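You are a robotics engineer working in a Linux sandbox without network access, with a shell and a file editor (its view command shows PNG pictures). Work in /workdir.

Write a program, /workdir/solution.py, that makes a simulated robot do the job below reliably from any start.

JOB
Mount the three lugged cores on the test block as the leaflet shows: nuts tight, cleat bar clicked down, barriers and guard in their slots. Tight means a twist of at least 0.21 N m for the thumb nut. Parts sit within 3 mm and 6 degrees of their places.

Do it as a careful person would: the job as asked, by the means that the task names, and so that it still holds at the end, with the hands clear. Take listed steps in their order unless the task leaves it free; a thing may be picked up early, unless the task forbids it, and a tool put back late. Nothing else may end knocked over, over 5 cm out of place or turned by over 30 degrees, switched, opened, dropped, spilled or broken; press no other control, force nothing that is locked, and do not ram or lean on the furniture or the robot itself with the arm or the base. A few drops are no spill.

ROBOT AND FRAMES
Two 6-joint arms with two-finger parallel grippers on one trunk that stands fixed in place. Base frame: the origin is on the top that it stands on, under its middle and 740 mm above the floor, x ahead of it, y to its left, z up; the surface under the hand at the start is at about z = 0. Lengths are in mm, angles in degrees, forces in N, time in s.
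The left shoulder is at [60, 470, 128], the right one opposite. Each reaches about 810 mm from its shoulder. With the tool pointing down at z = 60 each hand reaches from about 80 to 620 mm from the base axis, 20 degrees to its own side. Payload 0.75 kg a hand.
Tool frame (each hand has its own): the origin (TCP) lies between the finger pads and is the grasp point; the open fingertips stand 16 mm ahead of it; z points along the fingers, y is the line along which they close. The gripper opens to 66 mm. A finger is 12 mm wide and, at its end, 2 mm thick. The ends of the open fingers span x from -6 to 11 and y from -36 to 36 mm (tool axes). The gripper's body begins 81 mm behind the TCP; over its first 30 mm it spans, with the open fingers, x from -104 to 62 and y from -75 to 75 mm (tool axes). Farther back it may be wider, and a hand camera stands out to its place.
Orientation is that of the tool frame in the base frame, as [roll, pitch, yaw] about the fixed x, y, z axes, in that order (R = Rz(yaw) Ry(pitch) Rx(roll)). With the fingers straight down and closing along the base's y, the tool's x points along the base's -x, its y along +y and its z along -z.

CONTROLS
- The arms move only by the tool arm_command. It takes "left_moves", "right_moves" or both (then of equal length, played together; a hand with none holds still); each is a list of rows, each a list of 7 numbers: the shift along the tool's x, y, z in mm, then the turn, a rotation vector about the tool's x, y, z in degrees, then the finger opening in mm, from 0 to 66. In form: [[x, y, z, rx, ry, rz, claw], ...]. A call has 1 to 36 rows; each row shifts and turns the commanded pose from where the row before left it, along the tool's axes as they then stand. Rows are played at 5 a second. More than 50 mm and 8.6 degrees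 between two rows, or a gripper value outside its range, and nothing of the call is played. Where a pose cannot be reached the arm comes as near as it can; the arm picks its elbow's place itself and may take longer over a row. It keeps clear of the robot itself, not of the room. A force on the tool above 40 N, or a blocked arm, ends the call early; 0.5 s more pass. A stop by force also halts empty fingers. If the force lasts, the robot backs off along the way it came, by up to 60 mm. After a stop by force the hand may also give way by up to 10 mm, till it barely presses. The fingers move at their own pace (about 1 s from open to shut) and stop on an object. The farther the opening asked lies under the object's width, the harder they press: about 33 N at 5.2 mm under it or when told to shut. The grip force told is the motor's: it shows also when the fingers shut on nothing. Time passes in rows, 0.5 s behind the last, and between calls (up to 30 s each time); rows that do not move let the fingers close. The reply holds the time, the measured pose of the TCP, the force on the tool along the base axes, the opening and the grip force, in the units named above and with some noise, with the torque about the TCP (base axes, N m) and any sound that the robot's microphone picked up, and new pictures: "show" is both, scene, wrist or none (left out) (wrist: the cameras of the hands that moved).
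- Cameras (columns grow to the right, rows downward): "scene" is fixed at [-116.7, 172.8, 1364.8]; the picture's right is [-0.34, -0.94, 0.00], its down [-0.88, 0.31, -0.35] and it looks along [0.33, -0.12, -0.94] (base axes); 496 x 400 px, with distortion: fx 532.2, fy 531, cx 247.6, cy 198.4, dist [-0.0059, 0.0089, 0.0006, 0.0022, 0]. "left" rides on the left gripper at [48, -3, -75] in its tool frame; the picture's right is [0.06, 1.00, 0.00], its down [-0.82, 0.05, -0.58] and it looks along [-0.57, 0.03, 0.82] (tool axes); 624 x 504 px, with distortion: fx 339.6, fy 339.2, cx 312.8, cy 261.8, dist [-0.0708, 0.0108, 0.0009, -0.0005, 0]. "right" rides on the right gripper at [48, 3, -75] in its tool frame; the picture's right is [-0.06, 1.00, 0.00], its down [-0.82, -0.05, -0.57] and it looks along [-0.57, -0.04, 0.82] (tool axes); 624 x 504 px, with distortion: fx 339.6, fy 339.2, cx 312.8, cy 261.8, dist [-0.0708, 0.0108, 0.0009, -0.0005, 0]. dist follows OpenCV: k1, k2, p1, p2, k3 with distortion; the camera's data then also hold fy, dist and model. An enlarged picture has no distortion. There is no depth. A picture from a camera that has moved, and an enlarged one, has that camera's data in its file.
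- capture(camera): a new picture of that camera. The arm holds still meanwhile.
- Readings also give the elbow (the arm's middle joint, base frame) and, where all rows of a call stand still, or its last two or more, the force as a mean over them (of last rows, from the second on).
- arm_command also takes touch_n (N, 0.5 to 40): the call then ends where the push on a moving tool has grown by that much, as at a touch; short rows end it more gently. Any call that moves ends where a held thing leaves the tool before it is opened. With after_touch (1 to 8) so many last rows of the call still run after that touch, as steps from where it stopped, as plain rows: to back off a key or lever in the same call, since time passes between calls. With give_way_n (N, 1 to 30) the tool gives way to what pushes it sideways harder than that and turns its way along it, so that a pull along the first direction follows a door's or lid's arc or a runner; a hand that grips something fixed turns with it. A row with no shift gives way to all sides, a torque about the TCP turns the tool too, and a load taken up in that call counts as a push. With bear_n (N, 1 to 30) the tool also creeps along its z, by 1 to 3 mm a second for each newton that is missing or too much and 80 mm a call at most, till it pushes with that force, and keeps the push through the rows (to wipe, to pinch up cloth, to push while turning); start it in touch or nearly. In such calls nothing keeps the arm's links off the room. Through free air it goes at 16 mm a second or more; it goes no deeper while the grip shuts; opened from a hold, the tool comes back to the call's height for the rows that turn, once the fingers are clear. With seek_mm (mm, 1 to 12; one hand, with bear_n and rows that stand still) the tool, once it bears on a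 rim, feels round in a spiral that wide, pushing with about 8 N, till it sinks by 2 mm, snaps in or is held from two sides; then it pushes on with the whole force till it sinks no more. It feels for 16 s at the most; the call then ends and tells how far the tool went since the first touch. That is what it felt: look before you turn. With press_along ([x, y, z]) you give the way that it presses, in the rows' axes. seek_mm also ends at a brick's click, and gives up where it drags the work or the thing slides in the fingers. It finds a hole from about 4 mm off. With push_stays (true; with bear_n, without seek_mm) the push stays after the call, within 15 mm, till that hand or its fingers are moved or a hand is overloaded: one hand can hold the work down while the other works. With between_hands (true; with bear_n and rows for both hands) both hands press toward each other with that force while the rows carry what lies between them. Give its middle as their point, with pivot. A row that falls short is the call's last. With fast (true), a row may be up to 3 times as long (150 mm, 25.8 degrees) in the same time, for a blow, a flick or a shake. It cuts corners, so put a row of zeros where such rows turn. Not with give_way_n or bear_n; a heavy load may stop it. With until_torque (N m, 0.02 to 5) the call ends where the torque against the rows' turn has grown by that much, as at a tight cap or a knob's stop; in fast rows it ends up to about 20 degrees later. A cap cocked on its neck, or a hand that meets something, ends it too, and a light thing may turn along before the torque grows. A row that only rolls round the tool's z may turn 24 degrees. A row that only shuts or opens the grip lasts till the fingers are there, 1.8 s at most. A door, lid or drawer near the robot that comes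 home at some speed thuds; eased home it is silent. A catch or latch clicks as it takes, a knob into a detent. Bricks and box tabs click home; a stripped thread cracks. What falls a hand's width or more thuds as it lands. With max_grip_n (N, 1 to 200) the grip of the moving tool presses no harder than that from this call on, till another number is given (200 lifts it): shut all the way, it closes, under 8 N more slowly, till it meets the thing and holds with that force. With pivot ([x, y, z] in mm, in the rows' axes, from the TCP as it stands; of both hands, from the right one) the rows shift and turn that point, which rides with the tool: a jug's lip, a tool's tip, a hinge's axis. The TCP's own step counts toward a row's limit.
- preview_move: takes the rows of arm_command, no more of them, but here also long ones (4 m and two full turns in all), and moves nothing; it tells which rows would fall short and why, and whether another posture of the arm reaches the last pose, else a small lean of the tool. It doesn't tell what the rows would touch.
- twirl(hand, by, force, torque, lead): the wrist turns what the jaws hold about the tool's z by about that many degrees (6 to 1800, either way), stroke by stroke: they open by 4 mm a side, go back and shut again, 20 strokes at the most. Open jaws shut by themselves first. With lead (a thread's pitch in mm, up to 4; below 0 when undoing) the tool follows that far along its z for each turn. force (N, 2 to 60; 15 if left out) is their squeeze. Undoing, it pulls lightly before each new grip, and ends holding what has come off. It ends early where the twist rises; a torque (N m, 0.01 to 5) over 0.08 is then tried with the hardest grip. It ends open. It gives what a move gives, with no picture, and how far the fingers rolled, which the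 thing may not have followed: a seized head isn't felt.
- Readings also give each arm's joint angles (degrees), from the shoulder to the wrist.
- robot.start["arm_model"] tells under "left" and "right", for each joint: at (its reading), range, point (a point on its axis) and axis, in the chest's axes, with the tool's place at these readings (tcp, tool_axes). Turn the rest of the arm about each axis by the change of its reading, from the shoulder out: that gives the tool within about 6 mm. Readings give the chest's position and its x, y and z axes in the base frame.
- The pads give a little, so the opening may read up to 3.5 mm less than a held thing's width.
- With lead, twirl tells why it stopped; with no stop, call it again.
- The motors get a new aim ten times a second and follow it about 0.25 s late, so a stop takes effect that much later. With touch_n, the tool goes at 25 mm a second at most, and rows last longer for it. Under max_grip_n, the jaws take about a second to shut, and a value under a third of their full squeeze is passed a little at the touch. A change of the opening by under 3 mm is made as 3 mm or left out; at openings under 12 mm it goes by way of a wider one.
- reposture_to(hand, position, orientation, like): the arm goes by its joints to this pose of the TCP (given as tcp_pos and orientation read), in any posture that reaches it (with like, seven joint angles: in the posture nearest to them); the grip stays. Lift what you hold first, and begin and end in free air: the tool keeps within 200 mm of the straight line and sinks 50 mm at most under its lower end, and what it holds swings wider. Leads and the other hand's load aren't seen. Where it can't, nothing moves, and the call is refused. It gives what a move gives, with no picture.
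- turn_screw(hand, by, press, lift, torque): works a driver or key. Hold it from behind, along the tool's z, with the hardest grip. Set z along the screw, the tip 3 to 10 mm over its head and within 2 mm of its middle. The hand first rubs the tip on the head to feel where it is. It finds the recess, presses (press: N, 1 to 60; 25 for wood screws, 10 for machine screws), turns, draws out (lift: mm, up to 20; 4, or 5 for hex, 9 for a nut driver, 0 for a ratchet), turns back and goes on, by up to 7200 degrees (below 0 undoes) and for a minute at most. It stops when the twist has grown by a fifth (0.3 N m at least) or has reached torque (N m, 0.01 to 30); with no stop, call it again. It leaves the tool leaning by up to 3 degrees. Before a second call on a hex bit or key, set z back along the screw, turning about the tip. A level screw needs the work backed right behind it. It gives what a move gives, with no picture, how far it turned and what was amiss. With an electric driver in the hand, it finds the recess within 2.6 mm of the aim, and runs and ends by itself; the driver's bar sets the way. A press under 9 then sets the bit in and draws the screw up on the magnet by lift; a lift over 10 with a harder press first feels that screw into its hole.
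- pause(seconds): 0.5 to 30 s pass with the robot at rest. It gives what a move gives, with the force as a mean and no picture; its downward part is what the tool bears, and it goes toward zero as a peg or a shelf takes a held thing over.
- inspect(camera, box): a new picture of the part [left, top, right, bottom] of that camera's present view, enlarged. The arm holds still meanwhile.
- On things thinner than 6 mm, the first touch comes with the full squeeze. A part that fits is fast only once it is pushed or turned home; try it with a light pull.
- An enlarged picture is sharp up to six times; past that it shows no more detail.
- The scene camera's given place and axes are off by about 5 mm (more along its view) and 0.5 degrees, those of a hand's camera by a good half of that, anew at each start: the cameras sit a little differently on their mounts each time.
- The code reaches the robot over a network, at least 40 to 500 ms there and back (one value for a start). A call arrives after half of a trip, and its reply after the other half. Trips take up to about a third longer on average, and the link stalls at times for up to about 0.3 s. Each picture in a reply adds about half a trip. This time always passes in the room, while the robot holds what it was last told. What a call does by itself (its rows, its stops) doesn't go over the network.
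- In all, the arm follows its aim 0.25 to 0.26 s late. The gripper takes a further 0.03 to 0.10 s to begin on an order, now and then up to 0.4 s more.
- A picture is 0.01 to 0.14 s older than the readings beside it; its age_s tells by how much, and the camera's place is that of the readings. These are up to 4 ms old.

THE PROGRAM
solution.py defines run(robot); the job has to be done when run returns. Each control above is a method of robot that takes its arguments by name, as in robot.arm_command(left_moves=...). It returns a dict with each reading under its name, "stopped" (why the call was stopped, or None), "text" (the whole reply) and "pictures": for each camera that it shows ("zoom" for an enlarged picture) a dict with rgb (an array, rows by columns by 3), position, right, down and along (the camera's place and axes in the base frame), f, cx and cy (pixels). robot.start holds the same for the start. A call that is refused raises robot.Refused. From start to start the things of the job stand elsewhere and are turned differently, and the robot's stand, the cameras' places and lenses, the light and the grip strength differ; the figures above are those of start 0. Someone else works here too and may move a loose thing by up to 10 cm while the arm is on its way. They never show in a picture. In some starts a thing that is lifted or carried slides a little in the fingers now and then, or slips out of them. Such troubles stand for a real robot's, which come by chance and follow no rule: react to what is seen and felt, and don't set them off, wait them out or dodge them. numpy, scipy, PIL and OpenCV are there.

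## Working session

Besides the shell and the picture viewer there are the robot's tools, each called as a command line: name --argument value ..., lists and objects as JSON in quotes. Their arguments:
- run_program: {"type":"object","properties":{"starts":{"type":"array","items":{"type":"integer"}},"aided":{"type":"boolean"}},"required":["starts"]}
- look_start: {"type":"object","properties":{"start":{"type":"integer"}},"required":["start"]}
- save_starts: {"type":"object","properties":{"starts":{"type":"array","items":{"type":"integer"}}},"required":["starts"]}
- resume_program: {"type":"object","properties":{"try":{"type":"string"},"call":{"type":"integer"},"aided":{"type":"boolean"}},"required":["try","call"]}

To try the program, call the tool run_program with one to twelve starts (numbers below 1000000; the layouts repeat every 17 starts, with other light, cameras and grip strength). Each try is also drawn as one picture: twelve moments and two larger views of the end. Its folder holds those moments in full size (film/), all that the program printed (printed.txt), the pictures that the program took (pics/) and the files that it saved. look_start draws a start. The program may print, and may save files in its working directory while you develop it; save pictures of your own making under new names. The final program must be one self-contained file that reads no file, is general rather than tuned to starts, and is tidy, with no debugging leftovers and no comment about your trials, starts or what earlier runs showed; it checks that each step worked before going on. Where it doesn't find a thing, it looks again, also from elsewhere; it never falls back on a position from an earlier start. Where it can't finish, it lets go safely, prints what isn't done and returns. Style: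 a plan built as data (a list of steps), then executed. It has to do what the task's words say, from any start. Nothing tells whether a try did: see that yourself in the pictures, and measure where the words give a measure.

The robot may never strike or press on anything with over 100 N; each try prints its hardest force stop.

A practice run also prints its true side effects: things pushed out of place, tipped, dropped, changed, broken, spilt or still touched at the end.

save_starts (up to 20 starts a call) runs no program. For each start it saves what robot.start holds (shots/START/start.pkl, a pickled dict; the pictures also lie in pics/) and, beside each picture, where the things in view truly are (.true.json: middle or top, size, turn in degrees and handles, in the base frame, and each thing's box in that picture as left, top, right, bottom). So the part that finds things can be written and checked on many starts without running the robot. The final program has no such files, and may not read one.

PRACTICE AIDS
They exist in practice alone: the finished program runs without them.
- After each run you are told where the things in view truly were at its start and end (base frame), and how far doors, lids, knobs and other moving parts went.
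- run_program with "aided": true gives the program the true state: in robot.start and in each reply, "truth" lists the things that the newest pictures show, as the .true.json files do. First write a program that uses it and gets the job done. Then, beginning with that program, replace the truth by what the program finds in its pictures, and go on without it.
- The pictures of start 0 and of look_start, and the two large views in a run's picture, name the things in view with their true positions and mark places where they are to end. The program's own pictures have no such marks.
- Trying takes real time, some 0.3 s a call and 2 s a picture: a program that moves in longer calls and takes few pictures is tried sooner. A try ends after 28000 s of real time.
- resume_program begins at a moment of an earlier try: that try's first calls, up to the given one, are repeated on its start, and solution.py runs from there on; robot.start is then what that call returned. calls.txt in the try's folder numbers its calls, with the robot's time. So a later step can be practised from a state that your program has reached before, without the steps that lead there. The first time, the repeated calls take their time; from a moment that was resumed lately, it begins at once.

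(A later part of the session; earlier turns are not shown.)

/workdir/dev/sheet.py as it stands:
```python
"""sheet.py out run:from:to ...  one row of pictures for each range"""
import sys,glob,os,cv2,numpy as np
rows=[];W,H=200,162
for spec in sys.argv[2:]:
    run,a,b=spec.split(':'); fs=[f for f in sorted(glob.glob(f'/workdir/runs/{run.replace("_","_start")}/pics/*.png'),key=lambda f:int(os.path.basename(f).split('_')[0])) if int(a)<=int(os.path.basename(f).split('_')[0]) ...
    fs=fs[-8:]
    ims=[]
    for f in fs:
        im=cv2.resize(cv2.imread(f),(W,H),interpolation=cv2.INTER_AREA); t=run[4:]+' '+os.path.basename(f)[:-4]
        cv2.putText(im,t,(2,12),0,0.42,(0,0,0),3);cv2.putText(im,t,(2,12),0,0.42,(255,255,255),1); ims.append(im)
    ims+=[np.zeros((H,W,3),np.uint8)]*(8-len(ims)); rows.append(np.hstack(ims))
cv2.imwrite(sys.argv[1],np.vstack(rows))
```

View /workdir/v/a.png

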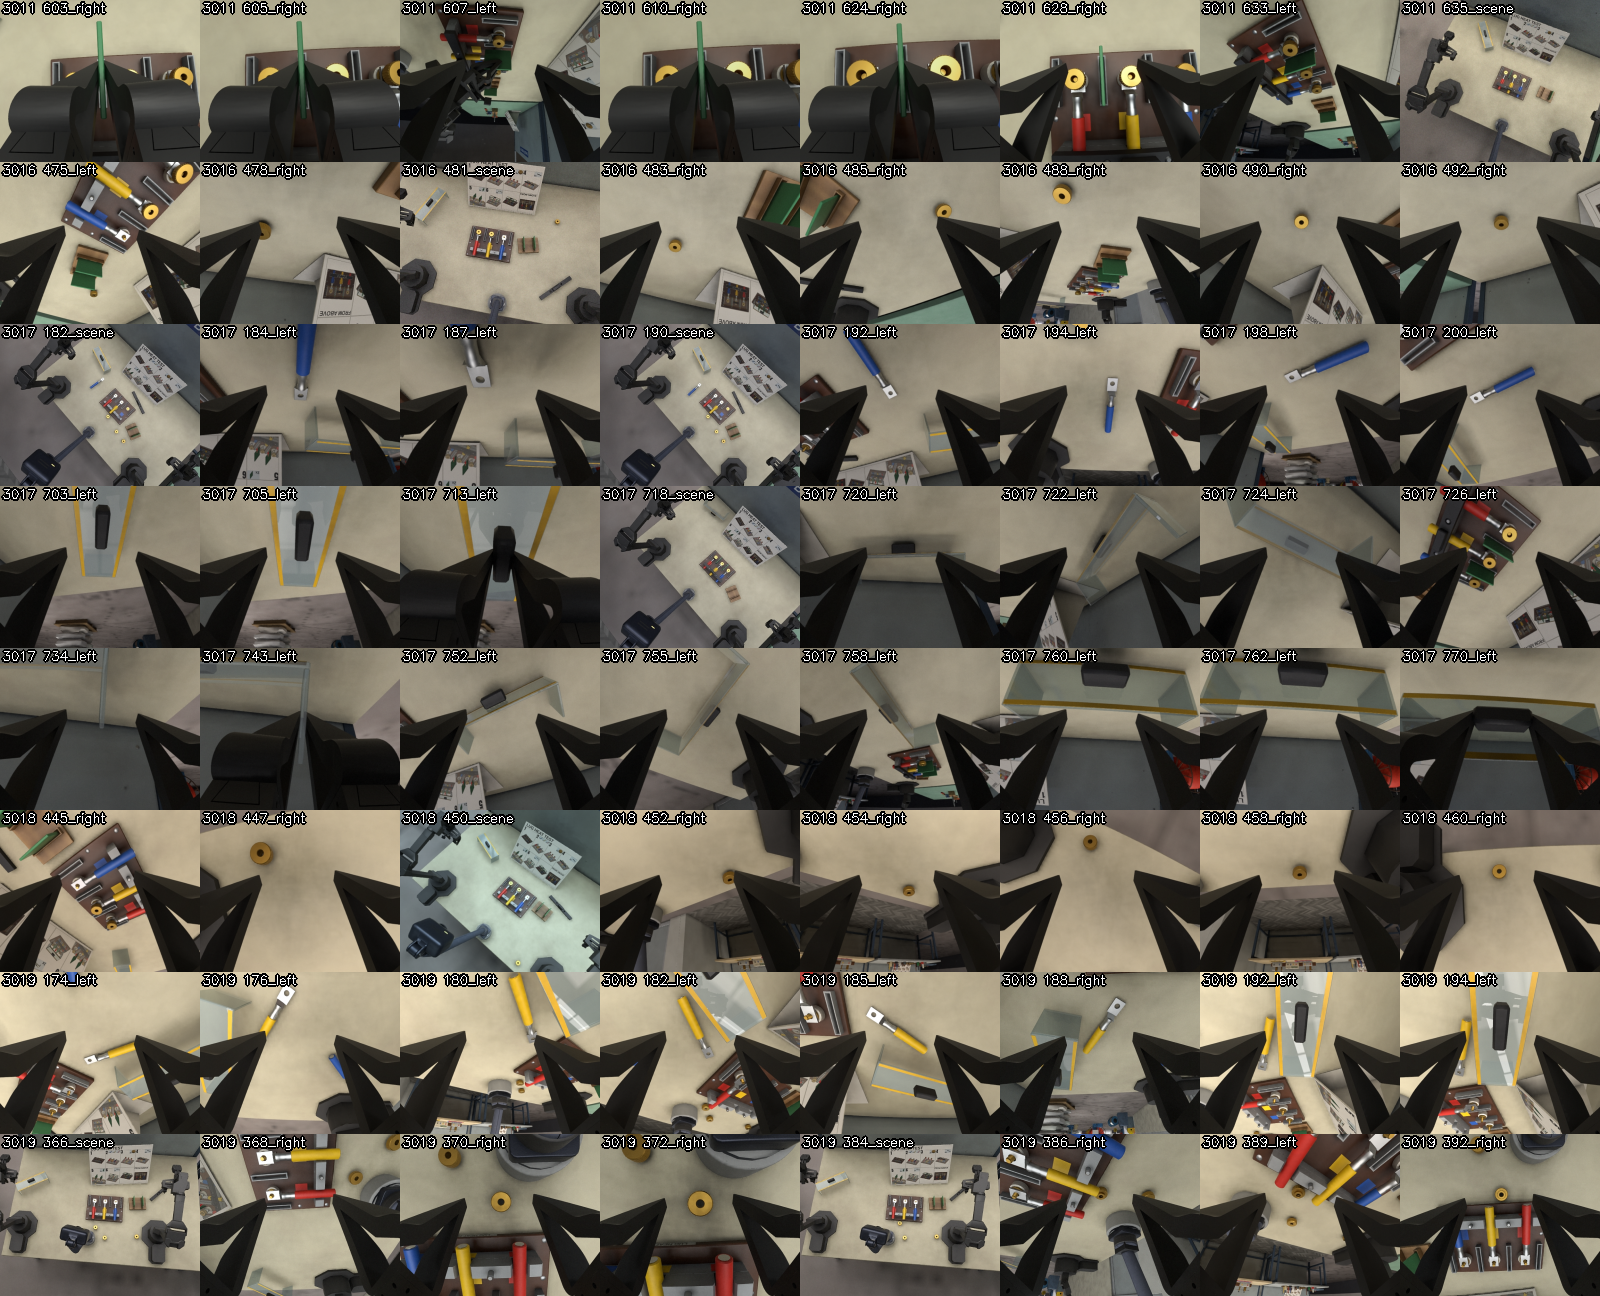

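run_program --starts '[3021,3022,3023,3024,3025,3026,3027,3028,3029,3030,3031,3032]'

```text
start 3021: the program ran to its end; ended at 1690 s after 676 calls; force stops 0; side effects: none; picture: runs/067_start3021/film.png
truly, at the start (base frame, mm): lugged core middle [131.0, 214.0, 9.0], turned -77.0 degrees; lugged core middle [257.0, 433.0, 9.0], turned 37.0 degrees; lugged core middle [368.0, 437.0, 9.0], turned 5.0 degrees; phase barrier middle [215.0, -203.0, 42.0], turned -61.0 degrees; phase barrier middle [244.0, -255.0, 42.0], turned -61.0 degrees; terminal guard middle [481.0, 299.0, 47.0], turned -75.0 degrees; thumb nut middle [398.0, -324.0, 9.0], turned 111.0 degrees; thumb nut middle [413.0, -131.0, 9.0], turned -28.0 degrees; thumb nut middle [276.0, -395.0, 9.0], turned 149.0 degrees; cleat bar middle [462.0, -271.0, 12.0], turned -79.0 degrees; slotted plywood holder middle [230.0, -229.0, 13.0], turned -61.0 degrees; leaflet middle [671.0, 152.0, 133.0], turned -86.0 degrees
truly, at the end (base frame, mm): lugged core middle [308.0, 50.0, 41.0], turned -90.0 degrees; lugged core middle [307.0, -24.0, 41.0], turned -90.0 degrees; lugged core middle [307.0, 126.0, 41.0], turned -90.0 degrees; phase barrier middle [370.0, 87.0, 42.0], turned 90.0 degrees; phase barrier middle [370.0, 12.0, 42.0], turned 90.0 degrees; terminal guard middle [370.0, 50.0, 59.0], turned -90.0 degrees; thumb nut middle [370.0, 50.0, 45.0], turned -88.0 degrees; thumb nut middle [370.0, 125.0, 45.0], turned -127.0 degrees; thumb nut middle [370.0, -25.0, 45.0], turned 120.0 degrees; cleat bar middle [265.0, 50.0, 63.0], turned -90.0 degrees; slotted plywood holder middle [230.0, -230.0, 13.0], turned -61.0 degrees

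start 3022: the program ran to its end; ended at 1759 s after 668 calls; force stops 0; side effects: none; picture: runs/067_start3022/film.png
truly, at the start (base frame, mm): lugged core middle [389.0, 177.0, 9.0], turned -105.0 degrees; lugged core middle [488.0, 36.0, 9.0], turned -13.0 degrees; lugged core middle [253.0, 458.0, 9.0], turned 62.0 degrees; phase barrier middle [378.0, -210.0, 42.0], turned -95.0 degrees; phase barrier middle [373.0, -269.0, 42.0], turned -95.0 degrees; terminal guard middle [477.0, 410.0, 47.0], turned -47.0 degrees; thumb nut middle [268.0, 177.0, 9.0], turned -64.0 degrees; thumb nut middle [261.0, -269.0, 9.0], turned -146.0 degrees; thumb nut middle [200.0, -399.0, 9.0], turned 43.0 degrees; cleat bar middle [536.0, -330.0, 12.0], turned -40.0 degrees; slotted plywood holder middle [375.0, -239.0, 13.0], turned -95.0 degrees; leaflet middle [675.0, 12.0, 133.0], turned -88.0 degrees
truly, at the end (base frame, mm): lugged core middle [307.0, 1.0, 41.0], turned -90.0 degrees; lugged core middle [307.0, -75.0, 41.0], turned -90.0 degrees; lugged core middle [308.0, 75.0, 41.0], turned -90.0 degrees; phase barrier middle [370.0, 38.0, 42.0], turned 90.0 degrees; phase barrier middle [370.0, -38.0, 42.0], turned -90.0 degrees; terminal guard middle [370.0, 0.0, 59.0], turned -90.0 degrees; thumb nut middle [370.0, 75.0, 45.0], turned -51.0 degrees; thumb nut middle [370.0, 0.0, 45.0], turned 165.0 degrees; thumb nut middle [370.0, -75.0, 45.0], turned -178.0 degrees; cleat bar middle [265.0, 0.0, 63.0], turned 90.0 degrees; slotted plywood holder middle [375.0, -243.0, 13.0], turned -95.0 degrees

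start 3023: the program ran to its end; ended at 1940 s after 722 calls; force stops 0; side effects: none; picture: runs/067_start3023/film.png
truly, at the start (base frame, mm): lugged core middle [122.0, 139.0, 9.0], turned -13.0 degrees; lugged core middle [486.0, 531.0, 9.0], turned 77.0 degrees; lugged core middle [241.0, 406.0, 9.0], turned -84.0 degrees; phase barrier middle [375.0, -49.0, 42.0], turned -112.0 degrees; phase barrier middle [353.0, -105.0, 42.0], turned -112.0 degrees; terminal guard middle [464.0, 269.0, 47.0], turned 100.0 degrees; thumb nut middle [510.0, -32.0, 9.0], turned -99.0 degrees; thumb nut middle [332.0, -227.0, 9.0], turned 77.0 degrees; thumb nut middle [132.0, -175.0, 9.0], turned -173.0 degrees; cleat bar middle [557.0, -247.0, 12.0], turned 60.0 degrees; slotted plywood holder middle [364.0, -77.0, 13.0], turned -112.0 degrees; leaflet middle [657.0, 195.0, 133.0], turned -90.0 degrees
truly, at the end (base frame, mm): lugged core middle [308.0, 150.0, 41.0], turned -90.0 degrees; lugged core middle [307.0, 76.0, 41.0], turned -90.0 degrees; lugged core middle [308.0, 225.0, 41.0], turned -90.0 degrees; phase barrier middle [371.0, 188.0, 42.0], turned 90.0 degrees; phase barrier middle [370.0, 112.0, 42.0], turned -90.0 degrees; terminal guard middle [371.0, 149.0, 59.0], turned 90.0 degrees; thumb nut middle [370.0, 225.0, 45.0], turned -87.0 degrees; thumb nut middle [370.0, 150.0, 45.0], turned 145.0 degrees; thumb nut middle [370.0, 75.0, 45.0], turned -46.0 degrees; cleat bar middle [265.0, 150.0, 63.0], turned 90.0 degrees

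start 3024: the program ran to its end; ended at 1807 s after 712 calls; force stops 0; side effects: none; picture: runs/067_start3024/film.png
truly, at the start (base frame, mm): lugged core middle [488.0, 52.0, 9.0], turned -27.0 degrees; lugged core middle [355.0, 245.0, 9.0], turned 129.0 degrees; lugged core middle [189.0, 300.0, 9.0], turned 67.0 degrees; phase barrier middle [355.0, -284.0, 42.0], turned -114.0 degrees; phase barrier middle [331.0, -339.0, 42.0], turned -114.0 degrees; terminal guard middle [489.0, 349.0, 47.0], turned 91.0 degrees; thumb nut middle [325.0, -177.0, 9.0], turned 97.0 degrees; thumb nut middle [220.0, -301.0, 9.0], turned 156.0 degrees; thumb nut middle [244.0, -195.0, 9.0], turned -116.0 degrees; cleat bar middle [499.0, -201.0, 12.0], turned -109.0 degrees; slotted plywood holder middle [343.0, -311.0, 13.0], turned -114.0 degrees; leaflet middle [677.0, -11.0, 133.0], turned -87.0 degrees
truly, at the end (base frame, mm): lugged core middle [308.0, 0.0, 41.0], turned -90.0 degrees; lugged core middle [307.0, -74.0, 41.0], turned -90.0 degrees; lugged core middle [307.0, 76.0, 41.0], turned -90.0 degrees; phase barrier middle [369.0, 37.0, 42.0], turned 90.0 degrees; phase barrier middle [370.0, -37.0, 42.0], turned -90.0 degrees; terminal guard middle [371.0, -1.0, 59.0], turned 90.0 degrees; thumb nut middle [370.0, 75.0, 45.0], turned -166.0 degrees; thumb nut middle [370.0, -75.0, 45.0], turned 109.0 degrees; thumb nut middle [370.0, 0.0, 45.0], turned -172.0 degrees; cleat bar middle [265.0, 0.0, 63.0], turned -90.0 degrees; slotted plywood holder middle [342.0, -312.0, 13.0], turned -114.0 degrees

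start 3025: the program ran to its end; ended at 2017 s after 703 calls; force stops 0; side effects: none; picture: runs/067_start3025/film.png
truly, at the start (base frame, mm): lugged core middle [325.0, 160.0, 9.0], turned 130.0 degrees; lugged core middle [80.0, -73.0, 9.0], turned -173.0 degrees; lugged core middle [296.0, 312.0, 9.0], turned -76.0 degrees; phase barrier middle [300.0, -307.0, 42.0], turned -99.0 degrees; phase barrier middle [291.0, -367.0, 42.0], turned -99.0 degrees; terminal guard middle [441.0, 237.0, 47.0], turned 90.0 degrees; thumb nut middle [467.0, -145.0, 9.0], turned 28.0 degrees; thumb nut middle [146.0, -329.0, 9.0], turned -71.0 degrees; thumb nut middle [570.0, -342.0, 9.0], turned -105.0 degrees; cleat bar middle [472.0, -294.0, 12.0], turned 76.0 degrees; slotted plywood holder middle [296.0, -337.0, 13.0], turned -99.0 degrees; leaflet middle [653.0, -97.0, 133.0], turned -90.0 degrees
truly, at the end (base frame, mm): lugged core middle [306.0, -100.0, 41.0], turned -90.0 degrees; lugged core middle [307.0, -174.0, 41.0], turned -90.0 degrees; lugged core middle [307.0, -25.0, 41.0], turned -90.0 degrees; phase barrier middle [371.0, -62.0, 42.0], turned -90.0 degrees; phase barrier middle [370.0, -138.0, 42.0], turned -90.0 degrees; terminal guard middle [371.0, -100.0, 59.0], turned 90.0 degrees; thumb nut middle [370.0, -25.0, 45.0], turned 21.0 degrees; thumb nut middle [370.0, -175.0, 45.0], turned -163.0 degrees; thumb nut middle [370.0, -100.0, 45.0], turned -53.0 degrees; cleat bar middle [265.0, -100.0, 63.0], turned 90.0 degrees; slotted plywood holder middle [295.0, -337.0, 13.0], turned -99.0 degrees

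start 3026: the program ran to its end; ended at 1871 s after 691 calls; force stops 0; side effects: none; picture: runs/067_start3026/film.png
truly, at the start (base frame, mm): lugged core middle [351.0, 230.0, 9.0], turned -73.0 degrees; lugged core middle [132.0, 240.0, 9.0], turned -168.0 degrees; lugged core middle [364.0, 359.0, 9.0], turned -110.0 degrees; phase barrier middle [362.0, -231.0, 42.0], turned -66.0 degrees; phase barrier middle [387.0, -285.0, 42.0], turned -66.0 degrees; terminal guard middle [326.0, 19.0, 47.0], turned -170.0 degrees; thumb nut middle [470.0, -98.0, 9.0], turned -129.0 degrees; thumb nut middle [316.0, -426.0, 9.0], turned -156.0 degrees; thumb nut middle [130.0, -335.0, 9.0], turned -39.0 degrees; cleat bar middle [480.0, -241.0, 12.0], turned 83.0 degrees; slotted plywood holder middle [374.0, -258.0, 13.0], turned -66.0 degrees; leaflet middle [674.0, 36.0, 133.0], turned -90.0 degrees
truly, at the end (base frame, mm): lugged core middle [307.0, 0.0, 41.0], turned -90.0 degrees; lugged core middle [308.0, -75.0, 41.0], turned -90.0 degrees; lugged core middle [308.0, 75.0, 41.0], turned -90.0 degrees; phase barrier middle [369.0, 38.0, 42.0], turned 90.0 degrees; phase barrier middle [369.0, -37.0, 42.0], turned -90.0 degrees; terminal guard middle [370.0, 0.0, 59.0], turned 90.0 degrees; thumb nut middle [370.0, 75.0, 45.0], turned 147.0 degrees; thumb nut middle [370.0, -75.0, 45.0], turned 130.0 degrees; thumb nut middle [370.0, 0.0, 45.0], turned 55.0 degrees; cleat bar middle [265.0, 0.0, 63.0], turned 90.0 degrees; slotted plywood holder middle [374.0, -256.0, 13.0], turned -66.0 degrees

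start 3027: the program ran to its end; ended at 1642 s after 621 calls; force stops 0; side effects: none; picture: runs/067_start3027/film.png
truly, at the start (base frame, mm): lugged core middle [102.0, 179.0, 9.0], turned -82.0 degrees; lugged core middle [292.0, 276.0, 9.0], turned -86.0 degrees; lugged core middle [121.0, 293.0, 9.0], turned -63.0 degrees; phase barrier middle [278.0, -183.0, 42.0], turned -88.0 degrees; phase barrier middle [279.0, -243.0, 42.0], turned -88.0 degrees; terminal guard middle [423.0, 463.0, 47.0], turned 59.0 degrees; thumb nut middle [467.0, 117.0, 9.0], turned -100.0 degrees; thumb nut middle [427.0, -89.0, 9.0], turned 95.0 degrees; thumb nut middle [201.0, -169.0, 9.0], turned 95.0 degrees; cleat bar middle [461.0, -264.0, 12.0], turned 173.0 degrees; slotted plywood holder middle [278.0, -213.0, 13.0], turned -88.0 degrees; leaflet middle [620.0, 109.0, 133.0], turned -89.0 degrees
truly, at the end (base frame, mm): lugged core middle [257.0, 50.0, 41.0], turned -90.0 degrees; lugged core middle [257.0, -25.0, 41.0], turned -90.0 degrees; lugged core middle [257.0, 126.0, 41.0], turned -90.0 degrees; phase barrier middle [320.0, 87.0, 42.0], turned 90.0 degrees; phase barrier middle [320.0, 13.0, 42.0], turned -90.0 degrees; terminal guard middle [321.0, 50.0, 59.0], turned -90.0 degrees; thumb nut middle [320.0, 125.0, 45.0], turned 19.0 degrees; thumb nut middle [320.0, 50.0, 45.0], turned 42.0 degrees; thumb nut middle [320.0, -25.0, 45.0], turned 92.0 degrees; cleat bar middle [215.0, 50.0, 63.0], turned -90.0 degrees; slotted plywood holder middle [278.0, -213.0, 13.0], turned -88.0 degrees

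start 3028: the program ran to its end; ended at 1710 s after 663 calls; force stops 0; side effects: none; picture: runs/067_start3028/film.png
truly, at the start (base frame, mm): lugged core middle [127.0, 154.0, 9.0], turned -88.0 degrees; lugged core middle [375.0, 256.0, 9.0], turned -90.0 degrees; lugged core middle [330.0, 444.0, 9.0], turned -110.0 degrees; phase barrier middle [346.0, -190.0, 42.0], turned -92.0 degrees; phase barrier middle [343.0, -250.0, 42.0], turned -92.0 degrees; terminal guard middle [588.0, 395.0, 47.0], turned -141.0 degrees; thumb nut middle [315.0, -120.0, 9.0], turned 155.0 degrees; thumb nut middle [302.0, -317.0, 9.0], turned -147.0 degrees; thumb nut middle [230.0, -318.0, 9.0], turned 112.0 degrees; cleat bar middle [444.0, -233.0, 12.0], turned 94.0 degrees; slotted plywood holder middle [345.0, -220.0, 13.0], turned -92.0 degrees; leaflet middle [670.0, 36.0, 133.0], turned -89.0 degrees
truly, at the end (base frame, mm): lugged core middle [307.0, 51.0, 41.0], turned -90.0 degrees; lugged core middle [307.0, -26.0, 41.0], turned -90.0 degrees; lugged core middle [307.0, 125.0, 41.0], turned -90.0 degrees; phase barrier middle [370.0, 88.0, 42.0], turned 90.0 degrees; phase barrier middle [370.0, 12.0, 42.0], turned 90.0 degrees; terminal guard middle [370.0, 50.0, 59.0], turned 90.0 degrees; thumb nut middle [370.0, 125.0, 45.0], turned -141.0 degrees; thumb nut middle [370.0, 50.0, 45.0], turned 112.0 degrees; thumb nut middle [370.0, -25.0, 45.0], turned 61.0 degrees; cleat bar middle [265.0, 50.0, 63.0], turned 90.0 degrees; slotted plywood holder middle [345.0, -220.0, 13.0], turned -93.0 degrees

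start 3029: the program ran to its end; ended at 1830 s after 740 calls; force stops 0; side effects: none; picture: runs/067_start3029/film.png
truly, at the start (base frame, mm): lugged core middle [388.0, -152.0, 9.0], turned -145.0 degrees; lugged core middle [235.0, -220.0, 9.0], turned 60.0 degrees; lugged core middle [226.0, -390.0, 9.0], turned -2.0 degrees; phase barrier middle [66.0, 258.0, 42.0], turned 87.0 degrees; phase barrier middle [70.0, 318.0, 42.0], turned 87.0 degrees; terminal guard middle [15.0, -216.0, 47.0], turned 92.0 degrees; thumb nut middle [320.0, -25.0, 9.0], turned -76.0 degrees; thumb nut middle [27.0, 117.0, 9.0], turned -46.0 degrees; thumb nut middle [354.0, 378.0, 9.0], turned -34.0 degrees; cleat bar middle [420.0, 206.0, 12.0], turned -91.0 degrees; slotted plywood holder middle [68.0, 288.0, 13.0], turned 87.0 degrees
truly, at the end (base frame, mm): lugged core middle [192.0, 0.0, 41.0], turned 90.0 degrees; lugged core middle [192.0, 75.0, 41.0], turned 90.0 degrees; lugged core middle [192.0, -74.0, 41.0], turned 90.0 degrees; phase barrier middle [130.0, -37.0, 42.0], turned 90.0 degrees; phase barrier middle [129.0, 38.0, 42.0], turned 90.0 degrees; terminal guard middle [129.0, 1.0, 59.0], turned 90.0 degrees; thumb nut middle [130.0, -75.0, 45.0], turned -79.0 degrees; thumb nut middle [130.0, 0.0, 45.0], turned -76.0 degrees; thumb nut middle [130.0, 75.0, 45.0], turned -18.0 degrees; cleat bar middle [235.0, 0.0, 63.0], turned -90.0 degrees; slotted plywood holder middle [68.0, 288.0, 13.0], turned 87.0 degrees

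start 3030: the program ran to its end; ended at 1817 s after 702 calls; force stops 0; side effects: none; picture: runs/067_start3030/film.png
truly, at the start (base frame, mm): lugged core middle [256.0, 338.0, 9.0], turned 23.0 degrees; lugged core middle [384.0, 333.0, 9.0], turned -174.0 degrees; lugged core middle [464.0, -25.0, 9.0], turned -7.0 degrees; phase barrier middle [315.0, -196.0, 42.0], turned -100.0 degrees; phase barrier middle [304.0, -255.0, 42.0], turned -100.0 degrees; terminal guard middle [464.0, 375.0, 47.0], turned 91.0 degrees; thumb nut middle [174.0, 6.0, 9.0], turned -63.0 degrees; thumb nut middle [203.0, -264.0, 9.0], turned -3.0 degrees; thumb nut middle [575.0, -252.0, 9.0], turned 14.0 degrees; cleat bar middle [443.0, -231.0, 12.0], turned -93.0 degrees; slotted plywood holder middle [309.0, -226.0, 13.0], turned -100.0 degrees; leaflet middle [639.0, 108.0, 133.0], turned -89.0 degrees
truly, at the end (base frame, mm): lugged core middle [307.0, 0.0, 41.0], turned -91.0 degrees; lugged core middle [308.0, -75.0, 41.0], turned -90.0 degrees; lugged core middle [307.0, 75.0, 41.0], turned -90.0 degrees; phase barrier middle [370.0, 38.0, 42.0], turned 90.0 degrees; phase barrier middle [369.0, -37.0, 42.0], turned -90.0 degrees; terminal guard middle [370.0, 0.0, 59.0], turned -90.0 degrees; thumb nut middle [370.0, 75.0, 45.0], turned 112.0 degrees; thumb nut middle [370.0, 0.0, 45.0], turned -85.0 degrees; thumb nut middle [370.0, -75.0, 45.0], turned -8.0 degrees; cleat bar middle [265.0, 0.0, 63.0], turned -90.0 degrees; slotted plywood holder middle [309.0, -226.0, 13.0], turned -100.0 degrees

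start 3031: the program ran to its end; ended at 2539 s after 897 calls; force stops 0; side effects: none; picture: runs/067_start3031/film.png
truly, at the start (base frame, mm): lugged core middle [308.0, 343.0, 9.0], turned 93.0 degrees; lugged core middle [245.0, 414.0, 9.0], turned -87.0 degrees; lugged core middle [206.0, 521.0, 9.0], turned -28.0 degrees; phase barrier middle [258.0, -72.0, 42.0], turned -77.0 degrees; phase barrier middle [271.0, -130.0, 42.0], turned -77.0 degrees; terminal guard middle [465.0, 565.0, 47.0], turned -10.0 degrees; thumb nut middle [288.0, -206.0, 9.0], turned -70.0 degrees; thumb nut middle [106.0, -94.0, 9.0], turned 140.0 degrees; thumb nut middle [176.0, -145.0, 9.0], turned 93.0 degrees; cleat bar middle [449.0, 144.0, 12.0], turned 113.0 degrees; slotted plywood holder middle [264.0, -101.0, 13.0], turned -77.0 degrees; leaflet middle [634.0, 180.0, 133.0], turned -90.0 degrees
truly, at the end (base frame, mm): lugged core middle [258.0, 150.0, 41.0], turned -90.0 degrees; lugged core middle [257.0, 76.0, 41.0], turned -90.0 degrees; lugged core middle [257.0, 225.0, 41.0], turned -90.0 degrees; phase barrier middle [321.0, 188.0, 42.0], turned 90.0 degrees; phase barrier middle [321.0, 113.0, 42.0], turned 90.0 degrees; terminal guard middle [320.0, 150.0, 59.0], turned -90.0 degrees; thumb nut middle [320.0, 75.0, 45.0], turned 163.0 degrees; thumb nut middle [320.0, 225.0, 45.0], turned 82.0 degrees; thumb nut middle [320.0, 150.0, 45.0], turned 120.0 degrees; cleat bar middle [215.0, 150.0, 63.0], turned 90.0 degrees

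start 3032: the program ran to its end; ended at 1674 s after 668 calls; force stops 0; side effects: none; picture: runs/067_start3032/film.png
truly, at the start (base frame, mm): lugged core middle [117.0, -71.0, 9.0], turned -160.0 degrees; lugged core middle [287.0, 130.0, 9.0], turned -113.0 degrees; lugged core middle [141.0, 217.0, 9.0], turned -141.0 degrees; phase barrier middle [393.0, -321.0, 42.0], turned -93.0 degrees; phase barrier middle [389.0, -380.0, 42.0], turned -93.0 degrees; terminal guard middle [485.0, 112.0, 47.0], turned 96.0 degrees; thumb nut middle [118.0, -270.0, 9.0], turned -132.0 degrees; thumb nut middle [244.0, -332.0, 9.0], turned -119.0 degrees; thumb nut middle [490.0, -160.0, 9.0], turned 18.0 degrees; cleat bar middle [336.0, -243.0, 12.0], turned 1.0 degrees; slotted plywood holder middle [391.0, -350.0, 13.0], turned -93.0 degrees; leaflet middle [662.0, -147.0, 133.0], turned -96.0 degrees
truly, at the end (base frame, mm): lugged core middle [306.0, -100.0, 41.0], turned -90.0 degrees; lugged core middle [306.0, -175.0, 41.0], turned -90.0 degrees; lugged core middle [307.0, -25.0, 41.0], turned -90.0 degrees; phase barrier middle [370.0, -62.0, 42.0], turned -90.0 degrees; phase barrier middle [370.0, -137.0, 42.0], turned -90.0 degrees; terminal guard middle [371.0, -101.0, 59.0], turned 90.0 degrees; thumb nut middle [370.0, -175.0, 45.0], turned 170.0 degrees; thumb nut middle [370.0, -100.0, 45.0], turned -157.0 degrees; thumb nut middle [370.0, -25.0, 45.0], turned -17.0 degrees; cleat bar middle [265.0, -100.0, 63.0], turned 90.0 degrees; slotted plywood holder middle [391.0, -350.0, 13.0], turned -94.0 degrees
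```

```bash
cd /workdir && for d in runs/067_*; do echo "$d printed=$(wc -c < $d/printed.txt) same=$(cmp -s $d/solution.py solution.py && echo y) scenes=$(ls $d/pics | grep -c 'scene.png') : $(ls $d/pics | grep 'scene.png' | cut -d_ -f1 | tr '\n' ' ')"; done
```

```text
runs/067_start3021 printed=0 same=y scenes=12 : 000 004 044 117 153 189 311 431 555 593 640 680 
runs/067_start3022 printed=0 same=y scenes=13 : 000 004 045 115 150 190 314 323 462 577 613 651 686 
runs/067_start3023 printed=0 same=y scenes=13 : 000 004 045 120 137 183 222 340 484 607 659 704 742 
runs/067_start3024 printed=0 same=y scenes=14 : 000 004 044 119 146 190 237 354 458 501 608 650 687 724 
runs/067_start3025 printed=0 same=y scenes=12 : 000 004 048 123 166 233 351 469 579 616 649 687 
runs/067_start3026 printed=0 same=y scenes=12 : 000 004 043 152 188 226 341 489 602 637 676 711 
runs/067_start3027 printed=0 same=y scenes=12 : 000 004 043 115 151 185 303 423 538 573 610 643 
runs/067_start3028 printed=0 same=y scenes=13 : 000 004 044 114 153 158 208 329 440 550 591 636 677 
runs/067_start3029 printed=0 same=y scenes=12 : 000 004 045 119 159 203 354 500 639 678 714 757 
runs/067_start3030 printed=0 same=y scenes=13 : 000 004 043 111 147 222 338 429 483 601 637 679 718 
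runs/067_start3031 printed=0 same=y scenes=12 : 000 004 044 216 277 334 476 634 770 809 846 921 
runs/067_start3032 printed=0 same=y scenes=12 : 000 004 046 116 152 214 342 450 563 596 631 666 
```

```bash
cd /workdir && python3 dev/sheet.py v/a.png 067_3022:310:334 067_3023:118:148 067_3024:117:156 067_3024:456:510 067_3028:150:170 067_3030:427:492 067_3031:44:110 067_3031:110:216 && echo ok
```

```text
ok
```

View /workdir/v/a.png

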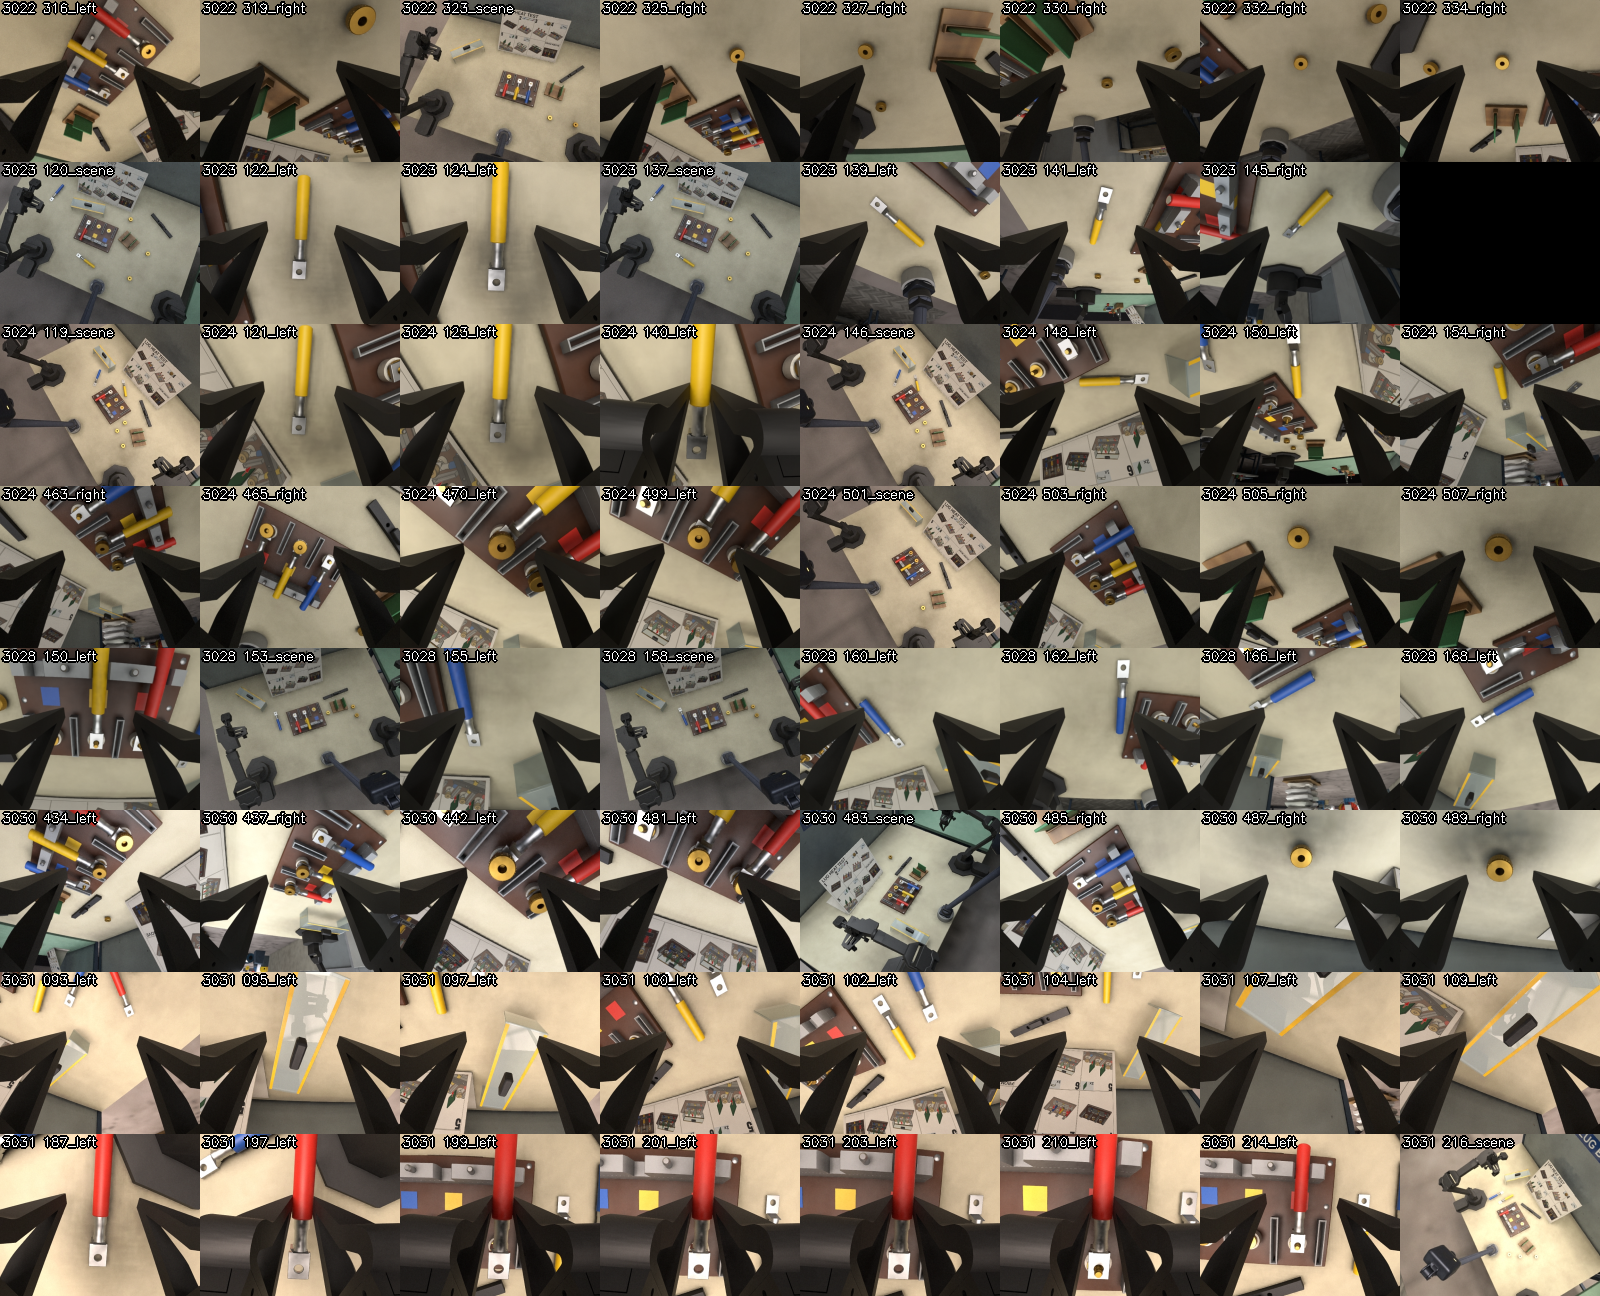

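```bash
cd /workdir && for r in 3024:350:470 3030:335:445; do IFS=: read s a b <<<"$r"; echo "== $s"; ls runs/067_start$s/pics | grep png | awk -F_ -v a=$a -v b=$b '$1+0>=a && $1+0<=b' | tr '\n' ' '; echo; awk -v a=$((a+25)) -v b=$b '$1>=a && $1<=b {printf "%s:%s%.1f ", $1, ($4=="capture"?"C":""), $2-p} {p=$2}' runs/067_start$s/calls.txt; echo; done; grep -n -i "trouble\|tight" runs/065_start2033/log.txt | cut -c1-200 | head -20
```

```text
== 3024
352_left.png 354_scene.png 356_left.png 359_right.png 361_right.png 372_right.png 374_right.png 376_right.png 378_right.png 388_right.png 392_right.png 397_left.png 458_scene.png 460_left.png 463_right.png 465_right.png 470_left.png 
375:3.4 376:5.4 377:3.6 378:4.6 379:3.4 380:5.0 381:3.4 382:4.8 383:3.4 384:4.2 385:3.4 386:4.4 387:3.4 388:6.0 389:3.5 390:4.8 391:3.5 392:5.6 393:3.4 394:6.0 395:3.6 396:4.8 397:3.4 398:4.4 399:3.4 400:4.2 401:3.4 402:5.2 403:1.7 404:2.9 405:5.7 406:C0.1 407:4.9 408:C0.1 409:4.8 410:4.8 411:C0.0 412:6.4 413:C0.0 414:22.4 415:1.0 416:5.7 417:1.6 418:C0.0 419:1.3 420:1.6 421:1.6 422:1.6 423:1.6 424:1.6 425:1.6 426:1.6 427:1.5 428:1.8 429:1.0 430:6.0 431:3.4 432:4.4 433:3.5 434:4.8 435:2.6 436:1.5 437:1.0 438:1.0 439:1.0 440:1.0 441:1.0 442:1.0 443:1.3 444:2.8 445:1.6 446:C0.1 447:5.8 448:C0.1 449:8.4 450:C0.1 451:12.6 452:C0.1 453:1.9 454:C0.0 455:1.3 456:1.6 457:1.6 458:1.8 459:1.0 460:1.5 461:1.2 462:2.6 463:C0.1 464:4.8 465:C0.0 466:2.5 467:C0.1 468:1.3 469:C0.0 470:1.7 
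== 3030
336_left.png 338_scene.png 340_left.png 343_right.png 345_right.png 357_right.png 359_right.png 361_right.png 363_right.png 369_right.png 373_right.png 378_left.png 429_scene.png 431_right.png 434_left.png 437_right.png 442_left.png 
360:3.6 361:5.7 362:3.5 363:5.0 364:3.5 365:5.6 366:3.5 367:4.7 368:3.8 369:5.3 370:3.5 371:5.2 372:3.7 373:5.9 374:3.4 375:9.3 376:1.7 377:2.8 378:5.8 379:C0.2 380:5.0 381:C0.2 382:5.2 383:4.8 384:C0.1 385:5.1 386:5.0 387:C0.1 388:22.3 389:5.7 390:1.6 391:C0.2 392:1.5 393:1.7 394:1.7 395:1.6 396:1.8 397:1.1 398:3.8 399:3.5 400:5.1 401:3.6 402:4.7 403:3.6 404:5.5 405:3.7 406:4.6 407:3.7 408:5.8 409:3.7 410:5.1 411:3.6 412:5.1 413:3.4 414:5.9 415:3.5 416:2.0 417:1.6 418:1.5 419:1.0 420:1.1 421:1.1 422:1.0 423:1.1 424:1.0 425:1.1 426:1.4 427:2.9 428:1.7 429:C0.1 430:5.7 431:C0.1 432:7.1 433:C0.2 434:11.2 435:C0.1 436:1.7 437:C0.2 438:1.3 439:1.7 440:1.6 441:1.7 442:1.8 443:1.1 444:1.6 445:1.3 
35:[71 198] TROUBLE in play : the red core slipped out of the fingers
130:[233 508] STEP thumb nut tight on the red core
150:[270 582] TIGHTEN right (1.0 0.0 23.0 0.0 180.0 0.0) 90 42 h 7.0
154:[339 853]  tight True h 0.0 fr 0.12 0.10 0.17 0.15 0.11 0.11 0.15 0.13 0.15 0.13 0.13 0.19 0.15 0.18 0.11 0.13 0.13 0.10 0.12 0.18 0.11 0.12 0.13 0.09 0.16 -0.19 | -0.14/11 0.16/6 0.11/2 0.03/6 0.
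157:[343 860] STEP thumb nut tight on the yellow core
177:[380 936] TIGHTEN right (1.0 0.0 23.0 0.0 180.0 0.0) 90 42 h 7.0
181:[452 1228]  tight True h 0.0 fr 0.08 0.13 0.10 0.16 0.11 0.14 0.11 0.12 0.11 0.13 0.18 0.19 0.17 0.19 0.11 0.14 0.04 0.16 0.20 0.19 0.14 0.11 0.10 0.12 0.11 -0.17 | -0.09/4 0.36/4 0.39/6 0.35/4 0.
184:[456 1234] STEP thumb nut tight on the blue core
206:[489 1301] TIGHTEN right (1.0 0.0 23.0 0.0 180.0 0.0) 90 42 h 7.0
209:[572 1687] TROUBLE in run : the nut doesn't get tight
210:[572 1687] STEP thumb nut tight on the blue core
213:[581 1712] TIGHTEN right (1.0 0.0 23.0 0.0 180.0 0.0) 90 42 h 3.0
217:[615 1815]  tight True h 1.2 fr 0.13 0.09 0.10 0.12 0.13 0.18 0.08 0.19 0.19 0.13 0.22 0.14 0.24 0.16 0.23 0.21 0.14 0.19 0.21 0.17 0.15 0.13 0.24 0.25 0.26 0.17 0.25 0.12 0.13 0.18 0.19 0.21 0.15
```

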